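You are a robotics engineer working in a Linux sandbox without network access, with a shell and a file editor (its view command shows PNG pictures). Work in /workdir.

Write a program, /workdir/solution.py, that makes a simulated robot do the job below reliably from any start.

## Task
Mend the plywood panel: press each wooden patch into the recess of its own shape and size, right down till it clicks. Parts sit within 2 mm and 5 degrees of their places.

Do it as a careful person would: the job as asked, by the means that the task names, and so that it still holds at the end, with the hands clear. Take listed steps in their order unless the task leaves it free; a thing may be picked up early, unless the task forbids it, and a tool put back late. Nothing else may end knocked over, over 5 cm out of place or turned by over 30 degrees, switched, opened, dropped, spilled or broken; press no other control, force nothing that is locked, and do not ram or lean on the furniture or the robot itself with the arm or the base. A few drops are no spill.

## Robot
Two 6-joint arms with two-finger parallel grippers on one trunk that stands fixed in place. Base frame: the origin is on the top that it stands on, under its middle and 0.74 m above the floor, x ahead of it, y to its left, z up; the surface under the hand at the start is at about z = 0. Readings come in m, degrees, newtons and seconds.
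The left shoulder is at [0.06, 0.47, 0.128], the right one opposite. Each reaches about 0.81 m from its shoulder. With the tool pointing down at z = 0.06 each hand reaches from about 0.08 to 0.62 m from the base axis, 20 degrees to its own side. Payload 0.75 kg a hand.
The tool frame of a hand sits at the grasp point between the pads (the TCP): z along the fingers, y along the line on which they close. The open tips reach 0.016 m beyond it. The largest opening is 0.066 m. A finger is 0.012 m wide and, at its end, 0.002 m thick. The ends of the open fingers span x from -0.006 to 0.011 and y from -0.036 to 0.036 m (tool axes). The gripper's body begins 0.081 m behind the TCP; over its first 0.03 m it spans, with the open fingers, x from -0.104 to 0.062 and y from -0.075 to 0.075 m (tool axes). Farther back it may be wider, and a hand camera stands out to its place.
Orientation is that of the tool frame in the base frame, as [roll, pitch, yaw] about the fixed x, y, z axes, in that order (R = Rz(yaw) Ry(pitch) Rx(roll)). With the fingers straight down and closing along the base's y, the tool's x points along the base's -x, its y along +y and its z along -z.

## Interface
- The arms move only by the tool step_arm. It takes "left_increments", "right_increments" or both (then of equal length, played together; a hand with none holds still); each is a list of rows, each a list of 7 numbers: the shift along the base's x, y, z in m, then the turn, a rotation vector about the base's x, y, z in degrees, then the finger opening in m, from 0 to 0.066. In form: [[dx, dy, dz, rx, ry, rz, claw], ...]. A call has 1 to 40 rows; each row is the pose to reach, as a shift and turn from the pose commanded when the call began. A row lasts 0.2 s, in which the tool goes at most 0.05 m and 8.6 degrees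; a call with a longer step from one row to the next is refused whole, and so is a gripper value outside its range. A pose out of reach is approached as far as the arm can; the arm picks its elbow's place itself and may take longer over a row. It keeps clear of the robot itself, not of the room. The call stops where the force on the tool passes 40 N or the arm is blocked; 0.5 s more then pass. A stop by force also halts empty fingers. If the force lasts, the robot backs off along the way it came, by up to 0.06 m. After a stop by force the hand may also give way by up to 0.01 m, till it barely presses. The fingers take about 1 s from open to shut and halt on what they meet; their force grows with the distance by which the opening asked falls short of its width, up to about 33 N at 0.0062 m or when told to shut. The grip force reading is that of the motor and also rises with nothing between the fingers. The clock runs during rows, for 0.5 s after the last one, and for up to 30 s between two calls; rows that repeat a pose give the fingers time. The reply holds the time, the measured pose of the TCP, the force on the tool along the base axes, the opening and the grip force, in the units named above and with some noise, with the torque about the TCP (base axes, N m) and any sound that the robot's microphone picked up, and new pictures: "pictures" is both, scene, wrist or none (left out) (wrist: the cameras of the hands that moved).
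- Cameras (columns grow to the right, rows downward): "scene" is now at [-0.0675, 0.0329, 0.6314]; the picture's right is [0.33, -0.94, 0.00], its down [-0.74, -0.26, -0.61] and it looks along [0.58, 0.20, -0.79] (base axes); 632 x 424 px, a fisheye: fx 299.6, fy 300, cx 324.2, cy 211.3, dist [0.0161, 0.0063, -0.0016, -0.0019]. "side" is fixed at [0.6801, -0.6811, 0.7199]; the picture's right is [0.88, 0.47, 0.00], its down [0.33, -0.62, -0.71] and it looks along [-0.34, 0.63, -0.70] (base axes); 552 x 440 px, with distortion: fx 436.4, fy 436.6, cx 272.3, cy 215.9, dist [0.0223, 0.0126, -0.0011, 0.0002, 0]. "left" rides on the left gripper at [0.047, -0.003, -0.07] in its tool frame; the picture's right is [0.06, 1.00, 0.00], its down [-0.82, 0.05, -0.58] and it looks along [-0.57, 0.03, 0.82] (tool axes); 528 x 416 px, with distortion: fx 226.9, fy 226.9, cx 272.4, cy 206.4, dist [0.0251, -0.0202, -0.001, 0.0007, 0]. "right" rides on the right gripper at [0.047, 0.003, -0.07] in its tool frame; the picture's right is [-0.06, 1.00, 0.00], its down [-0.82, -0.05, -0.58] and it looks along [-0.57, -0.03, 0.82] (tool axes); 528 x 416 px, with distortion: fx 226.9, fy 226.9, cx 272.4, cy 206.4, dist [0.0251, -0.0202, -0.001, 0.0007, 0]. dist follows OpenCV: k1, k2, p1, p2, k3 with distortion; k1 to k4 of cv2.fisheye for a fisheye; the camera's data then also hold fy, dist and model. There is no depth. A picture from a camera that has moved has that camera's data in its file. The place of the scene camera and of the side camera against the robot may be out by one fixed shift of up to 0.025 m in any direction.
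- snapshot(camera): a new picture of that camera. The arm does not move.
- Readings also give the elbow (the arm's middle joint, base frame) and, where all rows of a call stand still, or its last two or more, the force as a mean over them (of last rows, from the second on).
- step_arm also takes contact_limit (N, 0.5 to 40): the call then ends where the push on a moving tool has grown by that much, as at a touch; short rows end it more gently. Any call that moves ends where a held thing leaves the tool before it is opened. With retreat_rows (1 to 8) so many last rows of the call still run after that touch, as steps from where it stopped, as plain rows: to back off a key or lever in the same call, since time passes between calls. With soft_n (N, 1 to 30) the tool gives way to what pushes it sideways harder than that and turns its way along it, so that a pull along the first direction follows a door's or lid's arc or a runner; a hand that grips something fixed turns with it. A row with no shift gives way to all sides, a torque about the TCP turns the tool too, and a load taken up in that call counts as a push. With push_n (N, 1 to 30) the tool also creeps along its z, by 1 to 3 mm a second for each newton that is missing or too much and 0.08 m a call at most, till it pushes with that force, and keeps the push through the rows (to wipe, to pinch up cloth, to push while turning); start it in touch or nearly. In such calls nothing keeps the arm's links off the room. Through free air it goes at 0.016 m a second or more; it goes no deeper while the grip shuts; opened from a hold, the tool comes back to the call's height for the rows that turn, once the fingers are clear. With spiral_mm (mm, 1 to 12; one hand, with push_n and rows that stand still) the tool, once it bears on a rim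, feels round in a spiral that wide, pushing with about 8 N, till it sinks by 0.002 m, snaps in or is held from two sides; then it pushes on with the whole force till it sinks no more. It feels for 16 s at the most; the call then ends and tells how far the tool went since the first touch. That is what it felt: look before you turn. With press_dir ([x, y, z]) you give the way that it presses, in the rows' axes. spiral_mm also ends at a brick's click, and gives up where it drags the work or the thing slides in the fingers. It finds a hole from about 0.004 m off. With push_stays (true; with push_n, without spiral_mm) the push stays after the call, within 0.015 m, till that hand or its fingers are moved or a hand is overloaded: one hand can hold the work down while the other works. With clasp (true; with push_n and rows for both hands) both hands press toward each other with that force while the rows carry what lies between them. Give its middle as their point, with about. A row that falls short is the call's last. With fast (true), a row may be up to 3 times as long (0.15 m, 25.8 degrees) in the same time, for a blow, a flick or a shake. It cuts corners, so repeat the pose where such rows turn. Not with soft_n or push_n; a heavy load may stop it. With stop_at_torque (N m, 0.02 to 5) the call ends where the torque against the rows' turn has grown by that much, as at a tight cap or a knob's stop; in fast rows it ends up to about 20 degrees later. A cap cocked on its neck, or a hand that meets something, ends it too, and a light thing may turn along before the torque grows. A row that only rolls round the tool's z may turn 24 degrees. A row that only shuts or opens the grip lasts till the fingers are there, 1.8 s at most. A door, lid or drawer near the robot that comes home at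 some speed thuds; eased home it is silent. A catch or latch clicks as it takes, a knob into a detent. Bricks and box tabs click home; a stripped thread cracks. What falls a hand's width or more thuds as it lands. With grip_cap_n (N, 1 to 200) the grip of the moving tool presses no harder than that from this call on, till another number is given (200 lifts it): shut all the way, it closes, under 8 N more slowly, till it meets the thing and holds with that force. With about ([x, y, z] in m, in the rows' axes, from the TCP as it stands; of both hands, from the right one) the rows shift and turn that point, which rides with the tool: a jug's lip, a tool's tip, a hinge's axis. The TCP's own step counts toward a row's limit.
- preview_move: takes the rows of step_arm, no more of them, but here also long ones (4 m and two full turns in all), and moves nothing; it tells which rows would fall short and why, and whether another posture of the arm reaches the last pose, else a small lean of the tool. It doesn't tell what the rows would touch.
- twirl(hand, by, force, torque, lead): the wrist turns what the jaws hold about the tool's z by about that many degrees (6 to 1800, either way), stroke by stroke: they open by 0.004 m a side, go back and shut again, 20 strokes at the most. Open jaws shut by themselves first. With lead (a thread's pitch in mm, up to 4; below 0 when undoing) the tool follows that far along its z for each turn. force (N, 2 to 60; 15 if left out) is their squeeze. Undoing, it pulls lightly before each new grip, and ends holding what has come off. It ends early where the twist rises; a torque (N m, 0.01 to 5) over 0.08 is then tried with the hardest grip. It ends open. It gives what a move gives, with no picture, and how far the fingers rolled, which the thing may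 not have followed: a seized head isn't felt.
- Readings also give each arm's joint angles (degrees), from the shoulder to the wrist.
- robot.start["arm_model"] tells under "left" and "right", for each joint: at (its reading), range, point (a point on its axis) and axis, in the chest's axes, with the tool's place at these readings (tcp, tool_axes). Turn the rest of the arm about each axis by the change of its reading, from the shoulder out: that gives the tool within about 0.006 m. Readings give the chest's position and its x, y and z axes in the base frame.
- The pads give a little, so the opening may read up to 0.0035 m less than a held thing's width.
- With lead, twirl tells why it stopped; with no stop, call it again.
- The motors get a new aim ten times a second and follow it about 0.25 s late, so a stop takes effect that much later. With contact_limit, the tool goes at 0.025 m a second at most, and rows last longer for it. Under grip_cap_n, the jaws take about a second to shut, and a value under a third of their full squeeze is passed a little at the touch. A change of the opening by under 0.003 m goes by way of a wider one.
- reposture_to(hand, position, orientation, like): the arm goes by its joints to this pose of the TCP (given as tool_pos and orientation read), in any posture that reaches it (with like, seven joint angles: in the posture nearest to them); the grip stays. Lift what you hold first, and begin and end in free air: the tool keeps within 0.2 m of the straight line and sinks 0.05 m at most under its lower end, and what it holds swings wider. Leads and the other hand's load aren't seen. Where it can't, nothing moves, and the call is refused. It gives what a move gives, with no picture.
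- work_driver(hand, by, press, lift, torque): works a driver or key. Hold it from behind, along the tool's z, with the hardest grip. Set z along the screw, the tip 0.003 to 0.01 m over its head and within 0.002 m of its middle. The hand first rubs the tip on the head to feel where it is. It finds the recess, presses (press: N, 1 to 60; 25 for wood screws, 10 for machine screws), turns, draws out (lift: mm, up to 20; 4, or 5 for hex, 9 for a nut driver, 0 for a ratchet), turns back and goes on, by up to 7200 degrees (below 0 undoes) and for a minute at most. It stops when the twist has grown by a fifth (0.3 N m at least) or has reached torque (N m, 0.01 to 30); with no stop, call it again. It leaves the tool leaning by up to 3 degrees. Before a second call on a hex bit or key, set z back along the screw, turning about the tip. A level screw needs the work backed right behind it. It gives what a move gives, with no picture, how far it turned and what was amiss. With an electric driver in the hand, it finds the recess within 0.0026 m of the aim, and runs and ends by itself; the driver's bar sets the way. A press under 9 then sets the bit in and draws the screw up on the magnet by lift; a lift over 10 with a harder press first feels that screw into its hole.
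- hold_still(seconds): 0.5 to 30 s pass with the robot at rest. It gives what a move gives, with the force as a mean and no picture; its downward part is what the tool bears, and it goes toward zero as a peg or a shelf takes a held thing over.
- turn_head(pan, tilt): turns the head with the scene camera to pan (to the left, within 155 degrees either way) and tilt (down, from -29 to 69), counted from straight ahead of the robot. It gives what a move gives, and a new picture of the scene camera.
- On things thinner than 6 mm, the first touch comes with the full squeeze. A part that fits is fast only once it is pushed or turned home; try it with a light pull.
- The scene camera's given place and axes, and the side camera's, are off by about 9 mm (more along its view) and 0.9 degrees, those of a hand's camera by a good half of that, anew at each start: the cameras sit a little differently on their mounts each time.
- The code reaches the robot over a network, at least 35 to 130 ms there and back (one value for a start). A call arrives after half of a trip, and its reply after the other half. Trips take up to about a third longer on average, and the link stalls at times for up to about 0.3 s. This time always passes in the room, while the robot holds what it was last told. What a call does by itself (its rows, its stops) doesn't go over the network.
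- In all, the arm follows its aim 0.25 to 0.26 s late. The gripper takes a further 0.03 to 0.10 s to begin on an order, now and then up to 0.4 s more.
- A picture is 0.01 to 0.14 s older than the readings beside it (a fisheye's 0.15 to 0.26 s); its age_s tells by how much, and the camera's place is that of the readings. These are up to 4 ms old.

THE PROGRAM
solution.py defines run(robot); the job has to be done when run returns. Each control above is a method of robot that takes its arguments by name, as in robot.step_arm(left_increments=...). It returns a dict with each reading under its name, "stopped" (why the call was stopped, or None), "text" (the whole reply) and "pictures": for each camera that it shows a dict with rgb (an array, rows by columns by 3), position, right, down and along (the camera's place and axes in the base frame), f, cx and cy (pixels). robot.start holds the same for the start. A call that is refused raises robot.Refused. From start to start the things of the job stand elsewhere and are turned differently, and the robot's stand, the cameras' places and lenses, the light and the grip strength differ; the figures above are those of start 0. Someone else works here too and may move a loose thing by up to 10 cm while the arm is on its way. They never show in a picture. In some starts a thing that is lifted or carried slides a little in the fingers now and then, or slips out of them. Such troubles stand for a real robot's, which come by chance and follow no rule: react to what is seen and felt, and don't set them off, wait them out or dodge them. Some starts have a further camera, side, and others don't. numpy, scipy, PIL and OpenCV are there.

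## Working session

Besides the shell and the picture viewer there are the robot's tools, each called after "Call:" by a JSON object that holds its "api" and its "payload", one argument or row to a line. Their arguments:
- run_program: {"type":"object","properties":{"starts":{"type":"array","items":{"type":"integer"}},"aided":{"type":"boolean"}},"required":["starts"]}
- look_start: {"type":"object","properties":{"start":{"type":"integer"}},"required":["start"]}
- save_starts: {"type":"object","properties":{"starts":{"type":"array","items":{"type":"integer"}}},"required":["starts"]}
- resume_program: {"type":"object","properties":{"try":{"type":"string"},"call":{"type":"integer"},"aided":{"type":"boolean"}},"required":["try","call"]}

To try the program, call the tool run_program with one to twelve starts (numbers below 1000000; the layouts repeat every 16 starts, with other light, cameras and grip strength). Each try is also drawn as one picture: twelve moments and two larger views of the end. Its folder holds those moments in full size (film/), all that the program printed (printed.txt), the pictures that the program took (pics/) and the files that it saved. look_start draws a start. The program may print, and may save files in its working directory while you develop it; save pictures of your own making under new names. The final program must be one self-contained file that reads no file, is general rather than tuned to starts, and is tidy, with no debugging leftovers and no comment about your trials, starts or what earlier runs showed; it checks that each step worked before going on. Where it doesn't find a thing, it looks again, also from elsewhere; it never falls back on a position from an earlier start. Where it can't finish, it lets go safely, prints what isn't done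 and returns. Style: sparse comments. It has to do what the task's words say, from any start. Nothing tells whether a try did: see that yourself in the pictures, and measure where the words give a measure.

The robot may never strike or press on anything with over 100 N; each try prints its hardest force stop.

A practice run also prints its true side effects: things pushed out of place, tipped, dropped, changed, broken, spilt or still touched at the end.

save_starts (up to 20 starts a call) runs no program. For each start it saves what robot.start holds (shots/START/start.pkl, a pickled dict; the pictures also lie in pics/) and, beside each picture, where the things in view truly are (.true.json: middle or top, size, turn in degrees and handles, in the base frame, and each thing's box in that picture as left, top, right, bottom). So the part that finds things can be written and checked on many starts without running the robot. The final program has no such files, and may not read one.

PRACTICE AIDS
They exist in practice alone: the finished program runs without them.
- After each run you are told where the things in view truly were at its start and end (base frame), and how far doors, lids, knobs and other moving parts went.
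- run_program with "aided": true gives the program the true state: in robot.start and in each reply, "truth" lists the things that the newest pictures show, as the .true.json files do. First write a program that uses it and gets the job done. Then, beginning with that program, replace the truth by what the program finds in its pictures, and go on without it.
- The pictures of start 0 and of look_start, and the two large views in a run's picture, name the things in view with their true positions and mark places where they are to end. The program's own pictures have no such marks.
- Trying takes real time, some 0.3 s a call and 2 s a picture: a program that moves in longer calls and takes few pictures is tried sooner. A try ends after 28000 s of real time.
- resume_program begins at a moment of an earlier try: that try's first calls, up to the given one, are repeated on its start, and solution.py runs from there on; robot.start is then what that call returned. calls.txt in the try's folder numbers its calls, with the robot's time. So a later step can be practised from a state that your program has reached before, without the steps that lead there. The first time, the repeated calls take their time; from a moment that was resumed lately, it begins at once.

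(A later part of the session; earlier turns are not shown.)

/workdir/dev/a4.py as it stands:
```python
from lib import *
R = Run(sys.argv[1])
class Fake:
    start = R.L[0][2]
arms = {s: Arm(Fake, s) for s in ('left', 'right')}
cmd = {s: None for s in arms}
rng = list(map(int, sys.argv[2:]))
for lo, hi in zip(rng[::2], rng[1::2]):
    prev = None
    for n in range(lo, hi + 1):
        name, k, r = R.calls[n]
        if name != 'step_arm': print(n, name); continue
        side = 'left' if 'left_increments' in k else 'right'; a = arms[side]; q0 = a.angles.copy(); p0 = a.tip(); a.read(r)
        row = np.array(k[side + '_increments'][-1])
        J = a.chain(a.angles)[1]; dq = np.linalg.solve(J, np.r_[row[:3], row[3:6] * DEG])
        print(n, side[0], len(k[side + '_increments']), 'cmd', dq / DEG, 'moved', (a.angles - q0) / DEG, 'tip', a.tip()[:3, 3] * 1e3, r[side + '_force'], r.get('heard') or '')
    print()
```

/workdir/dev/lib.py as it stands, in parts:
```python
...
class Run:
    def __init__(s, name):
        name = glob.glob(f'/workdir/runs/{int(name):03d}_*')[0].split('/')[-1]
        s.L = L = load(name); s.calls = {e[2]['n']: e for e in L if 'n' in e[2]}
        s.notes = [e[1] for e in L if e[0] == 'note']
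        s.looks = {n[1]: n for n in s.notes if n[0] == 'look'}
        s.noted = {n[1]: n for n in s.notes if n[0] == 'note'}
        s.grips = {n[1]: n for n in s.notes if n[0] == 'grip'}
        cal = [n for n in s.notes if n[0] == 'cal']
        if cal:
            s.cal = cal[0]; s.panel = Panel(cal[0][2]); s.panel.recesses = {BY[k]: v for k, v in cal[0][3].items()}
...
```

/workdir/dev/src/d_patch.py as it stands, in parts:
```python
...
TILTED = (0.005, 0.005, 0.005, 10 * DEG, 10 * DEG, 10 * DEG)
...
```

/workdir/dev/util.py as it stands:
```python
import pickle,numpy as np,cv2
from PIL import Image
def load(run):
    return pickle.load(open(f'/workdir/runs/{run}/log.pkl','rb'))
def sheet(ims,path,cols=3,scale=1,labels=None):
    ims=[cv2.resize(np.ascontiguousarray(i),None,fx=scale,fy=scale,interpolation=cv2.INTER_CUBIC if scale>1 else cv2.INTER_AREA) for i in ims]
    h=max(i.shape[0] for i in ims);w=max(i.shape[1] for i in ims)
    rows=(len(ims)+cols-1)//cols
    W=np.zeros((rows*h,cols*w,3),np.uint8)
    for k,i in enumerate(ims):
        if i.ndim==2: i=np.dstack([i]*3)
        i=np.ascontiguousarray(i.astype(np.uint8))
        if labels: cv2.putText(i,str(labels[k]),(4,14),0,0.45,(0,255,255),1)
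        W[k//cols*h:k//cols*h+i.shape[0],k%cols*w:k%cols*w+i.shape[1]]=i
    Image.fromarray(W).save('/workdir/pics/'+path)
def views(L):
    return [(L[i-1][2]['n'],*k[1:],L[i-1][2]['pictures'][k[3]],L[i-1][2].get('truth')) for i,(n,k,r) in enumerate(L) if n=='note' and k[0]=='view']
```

```bash
cd /workdir/dev; cat > brief.sh <<'EOF'
# noteworthy lines of a run
for d in "$@"; do echo "#### $d"; grep -E "==|Setback|SLID|TILTED|SEARCH|press|settle False|lean -?[1-9][0-9]|Not done|All patches|real|Error|DROP" /workdir/runs/$d/printed.txt | cut -c1-170; done
EOF
sh brief.sh 012_start16 012_start30
```

```text
#### 012_start16
[34] t=79.8 == small round
  [35] grasp right patch [ 235.4 -393.3    7.4    0.    -0.     0.1] r 0.196 lean 10 open 38 [ 24. -22. 156.   2.  38.   7.] 0.2s
  [38] grasp right patch [ 235.2 -393.5    6.8   -0.    -0.1    0.1] r 0.196 lean 10 open 38 [ 24. -22. 156.   2.  38.   7.] 0.1s
  [56] press True  4 [ 0.7   0.79 -0.89  0.6  -0.89  0.02] [1.9, 4.1, 22.9]
  [62] press True CLICK 1 [ 1.36 -0.58 -0.7   0.33 -0.17  0.04] [12.9, 14.4, 14.7]
[64] t=124.0 == medium boat
  [65] grasp left patch [638.6  60.7   7.5  -0.   -0.   33.6] r 0.715 lean 46 open 66 [ 41.  60.  43. -34.  44.  55.] 0.1s
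  [67] grasp left patch [639.4  60.3   7.9  -0.    0.   34. ] r 0.716 lean 46 open 66 [ 41.  61.  42. -34.  45.  55.] 0.1s
  [82] grip [-3.  -0.1 -0.5 41.3 -0.2  8.5] [0.8, 0.81, 0.83] SLID 0.0307 T[0.622, 0.063, 0.046] yaw 179.0 tilt 1
[92] t=168.4 == medium boat
  [106] grip [-5.   0.1 -4.2 -7.7 -0.6  0.2] [0.58, 0.66, 0.78] SLID 0.031 T[0.161, 0.01, 0.048] yaw 122.0 tilt 1
  [115] press True  5 [-0.04  0.46 -4.71  0.79 -0.85  0.13] [1.2, -0.5, 31.2]
  [121] press True CLICK 1 [ 0.02 -0.05 -0.04  0.46 -0.38 -0.24] [1.6, 0.5, 12.3]
[123] t=218.6 == small boat
  [143] press True CLICK 1 [-0.1  -0.01 -1.84  0.56  0.34  0.13] [10.3, 19.6, 13.4]
[146] t=253.9 == tiny boat
  [160] grip [-4.3 -0.  -1.5  0.   0.3 -8.2] [0.58, 0.73, 0.76] SLID 0.0201 T[0.135, 0.029, 0.048] yaw -78.0 tilt 3
[168] t=289.7 == tiny boat
  [190] press True  4 [ 4.11  3.82 -0.76  1.12 -1.57  0.13] [-1.4, -1.4, 24.8]
  [198] press True  2 [-0.29  0.09  2.62  0.35 -0.16 -0.38] [1.4, 1.3, 22.7]
  [205] press False  3 [ 4.01  3.2   5.23  1.23 -1.6   0.08] [8.3, 5.8, 24.7]
  [214] press True  4 [-0.04  2.32  0.22  1.39 -0.88  0.42] [0.8, 0.8, 28.1]
Setback with the tiny boat patch: it did not click
[217] t=364.5 == tiny boat
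  [221] TILTED 0.75 [ 436.7 -182.6   21.2  -25.5  -17.2   88. ] T[0.434, -0.181, 0.024] yaw -95.0 tilt 22
  [233] grip [ -1.7   0.1  -3.6 -19.2  -0.3   8.8] [0.61, 0.72, 0.71] SLID 0.0201 T[0.423, -0.181, 0.051] yaw -98.0 tilt 22
  [242] press True CLICK 2 [ 0.13 -0.37 -1.05  0.16  0.14  0.24] [2.5, 1.1, 13.7]
[245] t=405.1 == large boat
  [259] grip [-2.3  0.  -5.3  0.1  0.7  5.9] [0.52, 0.71, 0.8] SLID 0.0369 T[0.161, -0.011, 0.048] yaw 82.0 tilt 2
[265] t=436.0 == large boat
  [286] press True  5 [ 1.73 -3.39 -2.47 -1.29 -0.79  0.01] [-3.0, 1.1, 22.9]
  [296] press False  3 [ 2.72 -2.08  5.31 -1.02 -0.98 -0.27] [-1.4, 2.0, 20.6]
  [303] press False  3 [-0.05 -2.62  5.16 -0.68 -0.78 -0.29] [5.8, -7.0, 22.7]
  [311] press False  3 [ 0.99 -1.49  4.41 -1.74 -1.12 -0.1 ] [2.7, -3.2, 25.5]
Setback with the large boat patch: it did not click
[314] t=510.9 == large boat
  [318] TILTED 0.64 [408.2  73.3  26.2  -4.9   1.1  83.9] T[0.409, 0.076, 0.026] yaw 83.0 tilt 0
  [322] TILTED 0.57 [408.1  73.6  25.8   0.5   2.6  83.8] T[0.409, 0.076, 0.026] yaw 83.0 tilt 0
  [326] TILTED 0.62 [407.9  72.6  25.3  -3.3   1.8  84.3] T[0.409, 0.076, 0.026] yaw 83.0 tilt 0
  [330] TILTED 0.60 [407.8  73.5  26.1  -0.9   1.4  83.9] T[0.409, 0.076, 0.026] yaw 83.0 tilt 0
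  [334] TILTED 0.64 [408.2  73.   26.3  -2.9   1.4  84.5] T[0.409, 0.076, 0.026] yaw 83.0 tilt 0
Setback with the large boat patch: it does not stay in one place
[335] t=543.1 == large butterfly
[357] t=573.2 == large butterfly
  [376] press True CLICK 1 [ 0.09  0.06 -1.    0.89 -0.06  0.01] [4.7, 3.5, 17.0]
[379] t=610.2 == medium round
[398] t=638.9 == medium round
  [415] press True CLICK 2 [ 0.06 -0.34 -2.2  -0.04 -0.33  0.07] [3.9, -3.6, 13.5]
[418] t=673.5 == large round
[439] t=702.0 == large round
  [455] grip [-0.4  0.  -4.  -0.3  0.   0.1] [0.37, 0.84, 0.83] SLID 0.0387 T[0.16, 0.006, 0.045] yaw -108.0 tilt 1
  [460] press True CLICK 1 [-0.15  0.07 -0.67  0.48  0.04  0.43] [2.0, 2.9, 11.1]
[463] t=742.2 == small butterfly
[486] t=772.7 == small butterfly
  [503] press True CLICK 1 [ 0.47 -0.16 -0.46  0.79 -0.54 -0.28] [6.9, 6.8, 14.3]
[506] t=807.4 == large boat
  [511] TILTED 0.57 [407.4  73.6  25.8   0.2   1.9  83.8] T[0.408, 0.076, 0.026] yaw 83.0 tilt 0
  [515] TILTED 0.63 [407.7  72.9  25.3  -3.4   2.6  84.5] T[0.408, 0.076, 0.026] yaw 83.0 tilt 0
  [519] TILTED 0.54 [407.8  73.   25.9  -2.4   1.2  83.9] T[0.408, 0.076, 0.026] yaw 83.0 tilt 0
  [534] press True CLICK 1 [-0.14  0.17 -0.99 -0.03 -0.26 -0.08] [1.3, -3.8, 12.7]
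All patches have clicked into their recesses.
real 1139 cpu 45
#### 012_start30
[34] t=77.8 == large boat
[56] t=110.8 == large boat
  [74] press True CLICK 1 [ 0.38  1.12 -0.82 -0.58  0.22 -0.35] [2.3, -0.6, 9.4]
[77] t=147.1 == large butterfly
[99] t=178.9 == large butterfly
  [121] press True CLICK 1 [-0.54 -0.24  0.27  0.24 -0.02  0.26] [2.6, 3.8, 20.2]
[124] t=218.8 == small boat
[145] t=250.8 == small boat
  [162] press True CLICK 1 [-0.19  0.14 -0.29 -0.7  -0.09 -0.08] [1.2, 0.2, 16.3]
[165] t=285.9 == large round
[188] t=318.0 == large round
  [208] press True CLICK 1 [-0.19  0.08 -0.74  0.38  0.17  0.67] [1.7, 4.2, 11.0]
[211] t=355.7 == small round
[233] t=384.6 == small round
  [251] press True CLICK 1 [ 0.58 -0.5  -1.48 -0.48 -0.82 -0.08] [-4.2, 3.2, 4.9]
[254] t=420.8 == medium boat
  [272] press True CLICK 2 [-0.01 -0.57 -0.6  -0.38  0.14  0.27] [1.5, -1.8, 12.7]
[275] t=453.8 == medium round
[300] t=489.2 == medium round
  [318] press True CLICK 1 [-0.03  0.09 -1.09 -0.01 -0.29 -0.02] [2.1, -1.4, 9.0]
[321] t=524.7 == tiny boat
  [322] grasp left patch [200.8 428.9   7.5  -0.   -0.   24.2] r 0.126 lean -36 open 42 [  7.   2. 142.   6.  70.   6.] 0.1s
  [325] grasp left patch [202.9 431.    7.6   0.1  -0.   22. ] r 0.128 lean -30 open 42 [  8.  -2. 144.   5.  67.   6.] 0.1s
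  [338] grip [ -1.3   0.2   1.2 -28.    0.3   8.5] [0.58, 0.72, 0.71] SLID 0.0198 T[0.135, -0.039, 0.048] yaw -81.0 tilt 3
[344] t=555.1 == tiny boat
  [359] grip [-4.2  0.1 -0.   0.6  0.4  1.5] [0.61, 0.73, 0.75] SLID 0.0196 T[0.131, -0.04, 0.05] yaw -82.0 tilt 0
  [365] press True CLICK 2 [ 0.45 -0.57 -0.33 -0.34  0.07  0.33] [4.0, 7.6, 20.3]
[368] t=592.8 == small butterfly
  [386] press True CLICK 1 [-0.25 -0.17 -0.92  0.42  0.39  0.23] [-1.5, 1.5, 11.6]
All patches have clicked into their recesses.
real 848 cpu 25
```

```bash
cd /workdir/dev; sed -i "s|name = glob.glob(f'/workdir/runs/{int(name):03d}_\*')\[0\].split('/')\[-1\]|name = str(name).split('.'); name = glob.glob(f'/workdir/runs/{int(name[0]):03d}_start' + (name[1] if name[1:] else '*'))[0].split('/')[-1]|" lib.py; f=../runs/012_start16/printed.txt; sed -n '1,/^\[64\]/p' $f | cut -c1-170; sed -n '/^\[92\]/,/^\[123\]/p;/^\[168\]/,/^\[217\]/p;/^\[265\]/,/^\[314\]/p' $f | cut -c1-170; python3 a4.py 12.16 49 57 110 116 183 191 280 287| cut -c1-170
```

```text
  [13] cal left 4 [ 0.09 -0.16 -0.32  0.05  0.01  0.08]
  [15] cal left 5 [ 0.43 -0.62  0.44  0.07 -0.    0.01]
  [17] cal left 6 [-0.23 -0.6   0.44 -0.02 -0.03  0.02]
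  [28] cal right 4 [-0.11  0.2  -1.27  0.02 -0.2  -0.12]
  [30] cal right 5 [ 0.21 -0.27  0.26  0.06  0.03  0.08]
  [32] cal right 6 [-0.06  0.02  0.37  0.07 -0.1   0.03]
left [ 0.12  0.06  0.1  -2.85 -0.99 -0.41  0.02  0.44  1.14 -0.33 -0.25  0.01 -8.59 -8.96  0.08  0.09 -0.03 -0.01]
right [ 1.57  0.26 -0.09 -3.23 -1.41 -0.37 -8.35 -0.46  4.2   0.45  0.35 -0.01  1.46 -4.54 -0.12 -0.18 -0.18  0.17]
  [34] seen large boat 0.93, small butterfly 0.96, medium boat 0.93, large butterfly 0.90, large round 0.87, medium round 0.86, tiny boat 0.80, small boat 0.79, small rou
[34] t=79.8 == small round
  [35] grasp right patch [ 235.4 -393.3    7.4    0.    -0.     0.1] r 0.196 lean 10 open 38 [ 24. -22. 156.   2.  38.   7.] 0.2s
  [37] seen small round 0.91
  [38] grasp right patch [ 235.2 -393.5    6.8   -0.    -0.1    0.1] r 0.196 lean 10 open 38 [ 24. -22. 156.   2.  38.   7.] 0.1s
    [41] settle True 1 [ 0.44 -0.47 -0.76  0.16 -0.03  0.06]
  [43] shut 0.0186 seen 0.86 [ -2.    0.7   0.2   9.9   0.2 -19.6] z 6.7
  [45] grip [-1.9  0.1  0.1  9.9  0.2 -0.4] [0.8, 0.81, 0.82]  0.0186 T[0.225, -0.393, 0.048] yaw -50.0 tilt 0
  [47] grip [-2.  -0.   0.1  9.9  0.2  5.6] [0.83, 0.83, 0.83]  0.0186 T[0.458, -0.047, 0.048] yaw -33.0 tilt 1
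  [47] drift [ 0.29  0.03  0.74 -0.   -0.03 -0.05]
    [52] settle True 4 [-0.2   0.36  1.21  0.1  -0.37  0.15]
  [56] press True  4 [ 0.7   0.79 -0.89  0.6  -0.89  0.02] [1.9, 4.1, 22.9]
    [61] settle True 1 [ 1.57 -0.3   1.25  0.17 -0.05  0.03]
  [62] press True CLICK 1 [ 1.36 -0.58 -0.7   0.33 -0.17  0.04] [12.9, 14.4, 14.7]
[64] t=124.0 == medium boat
[92] t=168.4 == medium boat
  [95] grasp right patch [160.    0.    7.5   0.    0.  -56.7] r 0.487 lean 0 open 50 [ 77.  33.  81.   3.  67. -45.] 0.1s
  [97] seen medium boat 0.85
  [98] grasp right patch [158.7   2.6   7.1   0.   -0.  122.3] r 0.489 lean 0 open 50 [ 77.  33.  81.   3.  67. -43.] 0.1s
    [102] settle True 3 [-0.56 -0.64  0.59  0.12  0.08 -0.25]
  [104] shut 0.031 seen 0.72 [-4.1  1.4 -3.5  0.4 -0.6 -0.5] z 6.6
  [106] grip [-5.   0.1 -4.2 -7.7 -0.6  0.2] [0.58, 0.66, 0.78] SLID 0.031 T[0.161, 0.01, 0.048] yaw 122.0 tilt 1
  [108] grip [-5.   0.1 -4.2 -7.7 -0.5  0.3] [0.76, 0.76, 0.77]  0.031 T[0.23, -0.091, 0.057] yaw 90.0 tilt 8
  [108] drift [-0.01  0.54  0.22 -0.03  0.19  0.01]
    [110] settle True 1 [ 0.58  0.45 -0.09  0.07 -0.25 -0.16]
  [115] press True  5 [-0.04  0.46 -4.71  0.79 -0.85  0.13] [1.2, -0.5, 31.2]
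    [120] settle True 1 [ 0.74 -0.33  1.37  0.11 -0.47  0.08]
  [121] press True CLICK 1 [ 0.02 -0.05 -0.04  0.46 -0.38 -0.24] [1.6, 0.5, 12.3]
[123] t=218.6 == small boat
[168] t=289.7 == tiny boat
  [170] grasp right patch [130.   20.    7.5   0.    0.  -79.9] r 0.502 lean 0 open 38 [ 80.  35.  76.   3.  69. -18.] 0.1s
  [172] seen tiny boat 0.83
  [173] grasp right patch [129.9  21.9   6.8   0.    0.  100.6] r 0.504 lean 0 open 38 [ 80.  36.  76.   3.  70. -18.] 0.1s
    [175] settle True 1 [-0.02 -0.51 -0.12 -0.05  0.08 -0.  ]
  [177] shut 0.0201 seen 0.75 [-2.4  0.   0.7 -0.1  0.1 -0.1] z 6.8
  [179] grip [-2.7 -0.   0.8 -0.2  0.1  0. ] [0.7, 0.73, 0.77]  0.0201 T[0.13, 0.028, 0.049] yaw -80.0 tilt 0
  [181] grip [-2.9  0.1  1.  -0.3  0.2  0.2] [0.67, 0.65, 0.69]  0.0201 T[0.39, -0.176, 0.053] yaw -90.0 tilt 0
  [181] drift [ 0.08  0.3  -0.1   0.04 -0.08 -0.07]
    [186] settle True 4 [ 0.47  0.63  3.78  0.56 -0.5   0.02]
  [190] press True  4 [ 4.11  3.82 -0.76  1.12 -1.57  0.13] [-1.4, -1.4, 24.8]
    [196] settle True 2 [-0.54 -0.5  -3.47  0.09  0.02 -0.33]
  [198] press True  2 [-0.29  0.09  2.62  0.35 -0.16 -0.38] [1.4, 1.3, 22.7]
    [202] settle True 1 [ 0.33  0.68 -1.24  0.09 -0.08  0.1 ]
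  [205] press False  3 [ 4.01  3.2   5.23  1.23 -1.6   0.08] [8.3, 5.8, 24.7]
    [210] settle True 2 [ 0.51 -0.01 -2.24  0.47 -0.33 -0.33]
  [214] press True  4 [-0.04  2.32  0.22  1.39 -0.88  0.42] [0.8, 0.8, 28.1]
Setback with the tiny boat patch: it did not click
[217] t=364.5 == tiny boat
[265] t=436.0 == large boat
  [267] grasp left patch [160.  -20.    7.5   0.    0.   77.7] r 0.496 lean 0 open 54 [ 77.  35.  78.   3.  68. -25.] 0.1s
  [269] seen large boat 0.83
  [270] grasp left patch [158.  -22.    7.4   0.    0.1  77.4] r 0.497 lean 0 open 54 [ 78.  35.  78.   3.  68. -25.] 0.1s
    [273] settle True 2 [-1.04 -0.52 -0.9  -0.31  0.28  0.07]
  [275] shut 0.0369 seen 0.71 [  -3.1    1.5   -0.8    0.1   -0.2 -179.9] z 6.9
  [277] grip [-3.   0.1 -0.7 -0.2 -0.2 -0.2] [0.65, 0.71, 0.79]  0.0369 T[0.157, -0.014, 0.05] yaw 77.0 tilt 0
  [279] grip [-3.4 -0.  -0.4 -0.5 -0.2 -0.5] [0.72, 0.75, 0.77]  0.0369 T[0.346, 0.066, 0.055] yaw 90.0 tilt 0
  [279] drift [0.43 0.06 0.45 0.02 0.   0.07]
    [281] settle True 1 [-0.41  0.61 -2.78 -0.19  0.11  0.01]
  [286] press True  5 [ 1.73 -3.39 -2.47 -1.29 -0.79  0.01] [-3.0, 1.1, 22.9]
    [293] settle True 3 [ 1.56 -0.2   3.17 -0.16 -0.07 -0.18]
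  [296] press False  3 [ 2.72 -2.08  5.31 -1.02 -0.98 -0.27] [-1.4, 2.0, 20.6]
    [300] settle True 1 [-0.77 -0.63  1.43 -0.02 -0.15 -0.24]
  [303] press False  3 [-0.05 -2.62  5.16 -0.68 -0.78 -0.29] [5.8, -7.0, 22.7]
    [308] settle True 2 [ 0.85  0.34 -0.55 -0.75 -0.42  0.37]
  [311] press False  3 [ 0.99 -1.49  4.41 -1.74 -1.12 -0.1 ] [2.7, -3.2, 25.5]
Setback with the large boat patch: it did not click
[314] t=510.9 == large boat
49 r 2 cmd [ 0.2  -2.77  2.27  0.29 -1.34  0.03] moved [ -3.29  19.69  -0.9   -0.37 -27.31 -30.95] tip [429.81 -27.6   24.77] [20.8, 23.7, 0.6] 
50 r 2 cmd [-0.02 -0.82 -0.6   0.13  0.38 -0.4 ] moved [ 0.   -0.76  0.07  0.38  0.16 -0.32] tip [429.   -26.43  31.96] [10.5, 12.7, -5.1] 
51 r 2 cmd [-0.01 -0.01 -0.   -0.36 -0.48  0.47] moved [ 0.09 -0.11 -0.01 -0.29 -0.2   0.13] tip [429.67 -25.73  33.23] [10.3, 12.4, -3.9] 
52 r 2 cmd [-0.    0.01  0.   -0.29  0.5   0.16] moved [ 0.   -0.12  0.08 -0.19  0.13 -0.02] tip [429.77 -26.66  33.93] [12.2, 14.2, -4.0] 
53 r 6 cmd [-0.03  3.58  1.56 -0.05 -2.3   0.11] moved [-0.    0.49  1.69 -0.14 -2.47  0.38] tip [430.27 -26.79  20.79] [5.8, 6.5, 7.5] 
54 r 3 cmd [ 0.    0.22  0.36 -0.02 -0.59  0.04] moved [ 0.    0.02 -0.01 -0.   -0.01  0.  ] tip [430.27 -26.74  20.69] [4.6, 6.5, 13.2] 
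55 r 3 cmd [ 0.    0.23  0.36 -0.02 -0.59  0.04] moved [-0.   -0.14  0.33 -0.06 -0.5  -0.  ] tip [430.77 -26.49  20.49] [10.5, 12.7, 19.3] 
56 r 3 cmd [ 0.    0.28  0.45 -0.02 -0.73  0.05] moved [ 0.01 -0.06  0.08 -0.02 -0.11  0.02] tip [430.85 -26.36  20.74] [1.9, 4.1, 22.9] 
57 r 1 cmd [ 0.03 -2.57 -0.85  0.02  1.16 -0.06] moved [ 0.06  0.01 -0.03 -0.1   0.04  0.03] tip [430.66 -26.21  20.79] [1.8, 1.9, 1.9] 

110 r 2 cmd [ 0.3   0.5   0.36 -0.31 -0.63 -0.36] moved [  9.22 -18.93  30.25  -0.29   5.47 -49.81] tip [ 278.76 -104.     36.38] [-0.3, -1.9, 3.1] 
111 r 6 cmd [ 0.05  0.99  1.11 -0.06 -2.23  0.62] moved [ 0.11  0.6   1.17 -0.24 -1.93  0.22] tip [ 278.35 -104.64   26.05] [2.0, 2.4, 9.4] 
112 r 3 cmd [ 0.    0.34  0.28 -0.02 -0.62  0.05] moved [-0.01  0.02  0.27  0.02 -0.38 -0.01] tip [ 278.22 -104.81   24.57] [3.7, 5.3, 14.6] 
113 r 3 cmd [ 0.    0.34  0.28 -0.02 -0.62  0.05] moved [-0.01 -0.01  0.2  -0.   -0.35 -0.01] tip [ 278.3  -104.72   23.68] [0.7, -0.6, 15.9] 
114 r 3 cmd [ 0.    0.43  0.34 -0.02 -0.77  0.07] moved [ 0.07  0.03  0.4  -0.02 -0.86  0.02] tip [ 278.29 -103.88   21.37] [0.9, -0.6, 18.5] 
115 r 4 cmd [ 0.    0.52  0.41 -0.03 -0.92  0.08] moved [ 0.01 -0.01  0.17 -0.07 -0.22  0.07] tip [ 278.33 -104.11   20.66] [1.2, -0.5, 31.2] 
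116 r 1 cmd [ 0.02 -3.14 -0.59 -0.2   1.46 -0.36] moved [-0.01 -0.01 -0.    0.    0.01  0.04] tip [ 278.38 -104.16   20.76] [3.2, 3.8, -1.8] 

183 r 2 cmd [ 0.3   1.07 -0.68 -0.32 -0.6   0.41] moved [-24.15   2.4   -5.8    4.71  -1.38 -25.6 ] tip [ 428.43 -191.41   27.77] [-11.4, -9.2, 2.2] 
184 r 2 cmd [ 0.   -2.85  0.1   0.38 -0.85 -0.61] moved [ 0.07 -0.53 -0.28  0.26 -0.37 -0.52] tip [ 430.78 -187.95   33.36] [-0.3, -0.9, -7.0] 
185 r 2 cmd [-0.01  0.01  0.01 -0.46  0.7   0.55] moved [ 0.   -0.1  -0.01 -0.29 -0.03  0.41] tip [ 431.64 -188.55   34.19] [4.7, 3.8, -6.7] 
186 r 2 cmd [-0.    0.    0.   -0.06  0.37  0.05] moved [-0.01 -0.07 -0.05  0.02  0.28 -0.02] tip [ 431.09 -188.92   34.99] [-2.1, -1.8, -7.7] 
187 r 7 cmd [-0.02  3.47  1.68 -0.   -2.99 -0.01] moved [ 0.03  0.9   0.73 -0.3  -1.97  0.05] tip [ 432.93 -188.74   24.1 ] [4.6, 3.3, 16.7] 
188 r 3 cmd [ 0.    0.32  0.29 -0.   -0.61  0.  ] moved [ 0.07  0.    0.1   0.07 -0.39  0.05] tip [ 433.2  -187.59   23.62] [-0.2, 2.2, 17.7] 
189 r 3 cmd [ 0.    0.32  0.28 -0.   -0.61  0.  ] moved [ 0.05  0.23  0.21 -0.01 -0.82  0.04] tip [ 434.15 -186.52   20.77] [0.4, 1.7, 16.8] 
190 r 3 cmd [ 0.    0.41  0.35 -0.   -0.76  0.  ] moved [-0.01  0.18  0.01  0.01 -0.35 -0.02] tip [ 434.99 -186.04   19.31] [-1.4, -1.4, 24.8] 
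191 r 1 cmd [ 0.06 -2.15 -1.71 -0.08  1.29 -0.06] moved [-0.03  0.01 -0.29  0.02  0.04 -0.03] tip [ 436.34 -185.25   20.62] [-11.1, -8.3, -2.7] 

280 l 7 cmd [ -5.66  10.07 -10.07  -0.4    3.07  -4.87] moved [ -1.99  34.05  -6.53   2.88 -26.78 -89.92] tip [399.62  82.05  32.07] [-3.0, 2.8, 3.3] 
281 l 2 cmd [-0.   -0.   -0.   -0.   -0.98  0.03] moved [-0.02  0.18  0.02  0.03 -0.46  0.01] tip [400.61  81.16  30.3 ] [-9.4, 9.5, 1.2] 
282 l 5 cmd [ 0.01  1.    1.38  0.   -1.38  0.01] moved [ 0.01  0.01  0.6  -0.01 -1.08 -0.01] tip [401.22  80.51  27.12] [3.6, -4.7, 16.0] 
283 l 3 cmd [ 0.    0.25  0.34  0.   -0.59 -0.  ] moved [ 0.01  0.01  0.16 -0.   -0.29 -0.04] tip [401.32  80.28  26.22] [2.6, -4.0, 18.2] 
284 l 3 cmd [ 0.    0.25  0.34  0.   -0.59 -0.  ] moved [-0.01  0.13  0.02  0.08 -0.36 -0.03] tip [401.88  79.43  24.97] [-3.6, 1.1, 18.8] 
285 l 3 cmd [ 0.    0.32  0.41  0.   -0.74 -0.  ] moved [ 0.01  0.19  0.06  0.03 -0.46 -0.05] tip [402.44  78.49  22.9 ] [-0.3, 0.1, 20.7] 
286 l 4 cmd [ 0.    0.4   0.48  0.   -0.88 -0.01] moved [ 0.07  0.15  0.4  -0.01 -0.97  0.2 ] tip [402.89  77.25  19.54] [-3.0, 1.1, 22.9] 
287 l 1 cmd [ 0.13 -2.9  -1.22  0.22  1.2   0.09] moved [-0.07 -0.   -0.21  0.13  0.28 -0.09] tip [403.06  77.28  20.66] [-10.3, 10.9, -4.4] 
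```

```bash
cd /workdir/dev; ls; wc -l src/*; cat src/a_base.py src/b_view.py
```

```text
M.npy
a1.py
a2.py
a3.py
a4.py
a5.py
a6.py
a7.py
a8.py
a9.py
ba0.py
ba1.py
brief.sh
cal0.py
cams.pkl
cams2.pkl
ed.py
ev.py
fr0.py
fr1.py
geo0.py
head.py
kin0.py
lay2.py
lib.py
mk.sh
sag.py
sag2.py
sh1.py
sh2.py
src
src_v1
t_close.py
t_col.py
t_edge.py
t_fing.py
t_log.py
t_off.py
t_panel.py
t_patch.py
t_z.py
util.py
wrap.py
wrap2.py
x1.py
x2.py
x3.py
  187 src/a_base.py
   79 src/b_view.py
  143 src/c_panel.py
  155 src/d_patch.py
  263 src/e_arm.py
  111 src/f_plan.py
  353 src/g_job.py
 1291 total
"""Mend the plywood panel: press every patch into its own recess till it clicks.

The panel is the measuring standard: its edges and recesses place the head camera and
calibrate both arms. Places are in metres, with the table top at z = 0.
"""
from contextlib import suppress
from dataclasses import dataclass
from functools import lru_cache
from itertools import product

import cv2
import numpy as np
from scipy.optimize import linear_sum_assignment
from scipy.spatial import cKDTree
from scipy.spatial.transform import Rotation

PANEL_SIZE = (0.46, 0.24)
PANEL_TOP = 0.018
THICKNESS = 0.015
RECESS_DEPTH = 0.006
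CHAMFER = 0.001
RIM_GAP = 0.0011
TABLE_MIDDLE, TABLE_EXTENT = (0.37, 0.0), (0.42, 0.64)
TIP_REACH = 0.016
PAD_OFFSET = 0.003
WIDE_OPEN = 0.066
HOVER = 0.07
CARRY_HEIGHT = 0.05
GLARE = 0.4  # pixels by which a bright face spreads over its dark border
UP = np.array([0.0, 0.0, 1.0])
DEG = np.pi / 180


# ---------------------------------------------------------------- geometry

def turn(vector):
    return cv2.Rodrigues(np.array(vector, float))[0]


def turn_vector(matrix):
    return Rotation.from_matrix(matrix[:3, :3]).as_rotvec()


def frame(position=(0, 0, 0), vector=(0, 0, 0)):
    pose = np.eye(4)
    pose[:3, :3], pose[:3, 3] = turn(vector), position
    return pose


def flat(x, y, z, yaw=0.0):
    return frame((x, y, z), (0, 0, yaw))


def raised(pose, height):
    return frame(UP * height) @ pose


def nudged(pose, change):
    """The pose shifted by change[:3] and turned about its own origin by change[3:6]."""
    moved = pose.copy()
    moved[:3, :3] = turn(change[3:6]) @ pose[:3, :3]
    moved[:3, 3] += change[:3]
    return moved


def difference(goal, pose):
    return np.r_[goal[:3, 3] - pose[:3, 3], turn_vector(goal[:3, :3] @ pose[:3, :3].T)]


def carry(pose, points):
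    return points @ pose[:3, :3].T + pose[:3, 3]


def local(pose, points):
    return (points - pose[:3, 3]) @ pose[:3, :3]


def yaw_of(pose):
    return np.arctan2(pose[1, 0], pose[0, 0])


def bearing(vector):
    return np.arctan2(vector[1], vector[0])


def heading(angle):
    return np.array([np.cos(angle), np.sin(angle)])


def wrapped(angle, period=2 * np.pi):
    return (angle + period / 2) % period - period / 2


def unit(vectors):
    return vectors / (np.linalg.norm(vectors, axis=-1, keepdims=True) + 1e-12)


def at_height(points, z):
    return np.concatenate([points, np.full(points.shape[:-1] + (1,), z)], -1)


def robust_fit(errors, start, spread, scale, rounds=3):
    """Gauss-Newton with Cauchy weights and a zero-mean prior; gives values and information."""
    values, spread = np.array(start, float), np.array(spread, float)
    for _ in range(rounds):
        now = errors(values)
        slope = np.array([errors(values + step) - now for step in np.diag(spread * 1e-3)]).T * 1e3
        weight = 1 / (scale ** 2 + now ** 2)
        information = slope.T @ (slope * weight[:, None])
        pull = slope.T @ (weight * now) + values / spread
        values = values - spread * np.linalg.solve(information + np.eye(len(values)), pull)
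    return values, information / np.outer(spread, spread)


@dataclass(frozen=True)
class Shape:
    name: str
    kind: str
    length: float
    width: float

    def corners(self):
        """The outline, counter-clockwise, with the long axis along x."""
        a, b = self.length / 2, self.width / 2
        if self.kind == "round":
            half = a * heading(np.arange(16) * np.pi / 16).T
        elif self.kind == "boat":
            radius = (a * a + b * b) / (2 * b)
            arc = np.arcsin(a / radius) * np.linspace(1, -1, 7)[:-1]
            half = np.c_[radius * np.sin(arc), radius * np.cos(arc) - radius + b]
        elif self.kind == "butterfly":
            half = np.array([[a, -b], [a, b], [0, b / 2]])
        else:
            half = np.array([[a, -b], [a, b]])
        return np.r_[half, -half]

    @lru_cache(maxsize=None)
    def rim(self, count):
        """About so many points along the outline, with their outward normals."""
        corners = self.corners()
        sides = np.roll(corners, -1, 0) - corners
        lengths = np.linalg.norm(sides, axis=1)
        shares = np.maximum(1, np.round(count * lengths / lengths.sum())).astype(int)
        along = np.concatenate([(np.arange(n) + 1) / (n + 1) for n in shares])
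        sides = np.repeat(sides, shares, 0)
        points = np.repeat(corners, shares, 0) + sides * along[:, None]
        return at_height(points, 0.0), at_height(unit(sides[:, ::-1] * [1, -1]), 0.0)

    def body(self, pose):
        return carry(pose, np.vstack([at_height(self.corners(), z * THICKNESS) for z in (-0.5, 0.5)]))

    def gap(self, pose, points):
        """The least distance of these points from the outline, seen from above; negative inside."""
        outline = np.float32(carry(pose, at_height(self.corners(), 0.0))[:, :2] * 1000)
        return min((-cv2.pointPolygonTest(outline, spot, True) / 1000
                    for spot in (points[:, :2] * 1000).tolist()), default=1.0)

    def girth(self):
        """The opening of fingers that hold it squarely across its middle."""
        return self.width / 2 + 0.003 if self.kind == "butterfly" else self.width - 0.0013

    def moments(self):
        return blob_moments(self.corners())[2]


BOARD = Shape("panel", "rectangle", *PANEL_SIZE)
SHAPES = (
    Shape("large boat", "boat", 0.096, 0.038),
    Shape("medium boat", "boat", 0.079, 0.032),
    Shape("small boat", "boat", 0.063, 0.026),
    Shape("tiny boat", "boat", 0.048, 0.021),
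    Shape("large butterfly", "butterfly", 0.074, 0.040),
    Shape("small butterfly", "butterfly", 0.054, 0.030),
    Shape("large round", "round", 0.040, 0.040),
    Shape("medium round", "round", 0.030, 0.030),
    Shape("small round", "round", 0.020, 0.020),
)


def blob_moments(polygon):
    """Centre, direction of the long axis, and the spreads along and across it."""
    m = cv2.moments(np.float32(polygon * 1000))
    spreads, axes = np.linalg.eigh(np.array([[m["mu20"], m["mu11"]], [m["mu11"], m["mu02"]]]))
    centre = np.array([m["m10"], m["m01"]]) / m["m00"]
    return centre / 1000, bearing(axes[:, 1]), np.sqrt(abs(spreads[::-1]) / m["m00"]) / 1000


# ---------------------------------------------------------------- pictures

def disc(radius):
    return cv2.getStructuringElement(cv2.MORPH_ELLIPSE, (2 * radius + 1, 2 * radius + 1))


def sample(image, pixels, method=cv2.INTER_LINEAR):
    pixels = np.float32(np.clip(pixels, -1e4, 1e4))
    return cv2.remap(image, pixels[..., 0], pixels[..., 1], method, borderMode=cv2.BORDER_REPLICATE)


class View:
    """One picture, its lens and the best known pose of its camera."""

    def __init__(self, picture):
        self.rgb = cv2.GaussianBlur(np.float32(picture["rgb"]), (0, 0), 0.7)
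        axes = np.array([picture["right"], picture["down"], picture["along"]], float).T
        self.pose = frame(picture["position"], turn_vector(axes))
        self.focal = np.array([picture["f"], picture.get("fy", picture["f"])], float)
        self.centre = np.array([picture["cx"], picture["cy"]], float)
        self.dist = np.r_[picture.get("dist", ()), np.zeros(5)][:5]
        self.fisheye = picture.get("model") == "fisheye"
        self.soft = cv2.GaussianBlur(self.rgb, (0, 0), 1.2)
        red, green, blue = cv2.split(np.log(self.rgb + 4))
        warmth, burnt_out = red - (green + blue) / 2, np.clip((self.rgb[..., 0] - 210) / 30, 0, 1)
        self.warmth = np.dstack([warmth + 0.25 * burnt_out, warmth])  # against the table, against the panel
        self.hidden = np.ones(warmth.shape, np.uint8)
        self.hidden[3:-3, 3:-3] = 0

    def hide(self, points):
        """Leave out of account all that lies behind the convex body with these corners."""
        hull = [cv2.convexHull(np.int32(self.project(points)))]
        cv2.fillPoly(self.hidden, hull, 1)
        cv2.polylines(self.hidden, hull, True, 1, 7)

    def project(self, points, pose=None):
        seen = local(self.pose if pose is None else pose, points)
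        depth = np.maximum(seen[..., 2], 1e-3)
        x, y = seen[..., 0] / depth, seen[..., 1] / depth
        square, k = x * x + y * y + 1e-12, self.dist
        if self.fisheye:
            angle = np.arctan(np.sqrt(square))
            gain = angle * np.polyval([k[3], k[2], k[1], k[0], 1], angle ** 2) / np.sqrt(square)
            u, v = x * gain, y * gain
        else:
            capped = np.minimum(square, 2.6)
            gain = 1 + capped * (k[0] + capped * (k[1] + capped * k[4]))
            u = x * gain + 2 * k[2] * x * y + k[3] * (square + 2 * x * x)
            v = y * gain + 2 * k[3] * x * y + k[2] * (square + 2 * y * y)
        return np.stack([u, v], -1) * self.focal + self.centre

    def shows(self, points):
        return sample(self.hidden, self.project(points)[None], cv2.INTER_NEAREST)[0] == 0

    def crossings(self, points, normals, axis=UP):
        """The pixels of outline points and the outline's outward direction at each."""
        pixels = self.project(points)
        along = unit(self.project(points + 1e-4 * np.cross(axis, normals)) - pixels)
        across = along[:, ::-1] * [1, -1]
        outward = self.project(points + 1e-4 * normals) - pixels
        return pixels, across * np.sign(np.sum(across * outward, 1, keepdims=True))


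def peaks(steps, strength, allowed):
    """Sub-pixel place and height of the highest allowed local maximum in each row."""
    before, middle, after = strength[:, :-2], strength[:, 1:-1], strength[:, 2:]
    score = middle * allowed[:, 1:-1] * (middle >= before) * (middle >= after)
    best = np.arange(len(score)), score.argmax(1)
    bend = np.minimum(before[best] - 2 * middle[best] + after[best], -1e-6)
    shift = np.clip((before[best] - after[best]) / bend / 2, -1, 1)
    return steps[1:-1][best[1]] + shift * (steps[1] - steps[0]), score[best]


def misfit(view, points, edges, pose=None):
    """Pixel distances of model points from the edges found for them."""
    found, pixels, across = edges
    return np.sum((view.project(points[found], pose) - pixels[found]) * across[found], 1)
```

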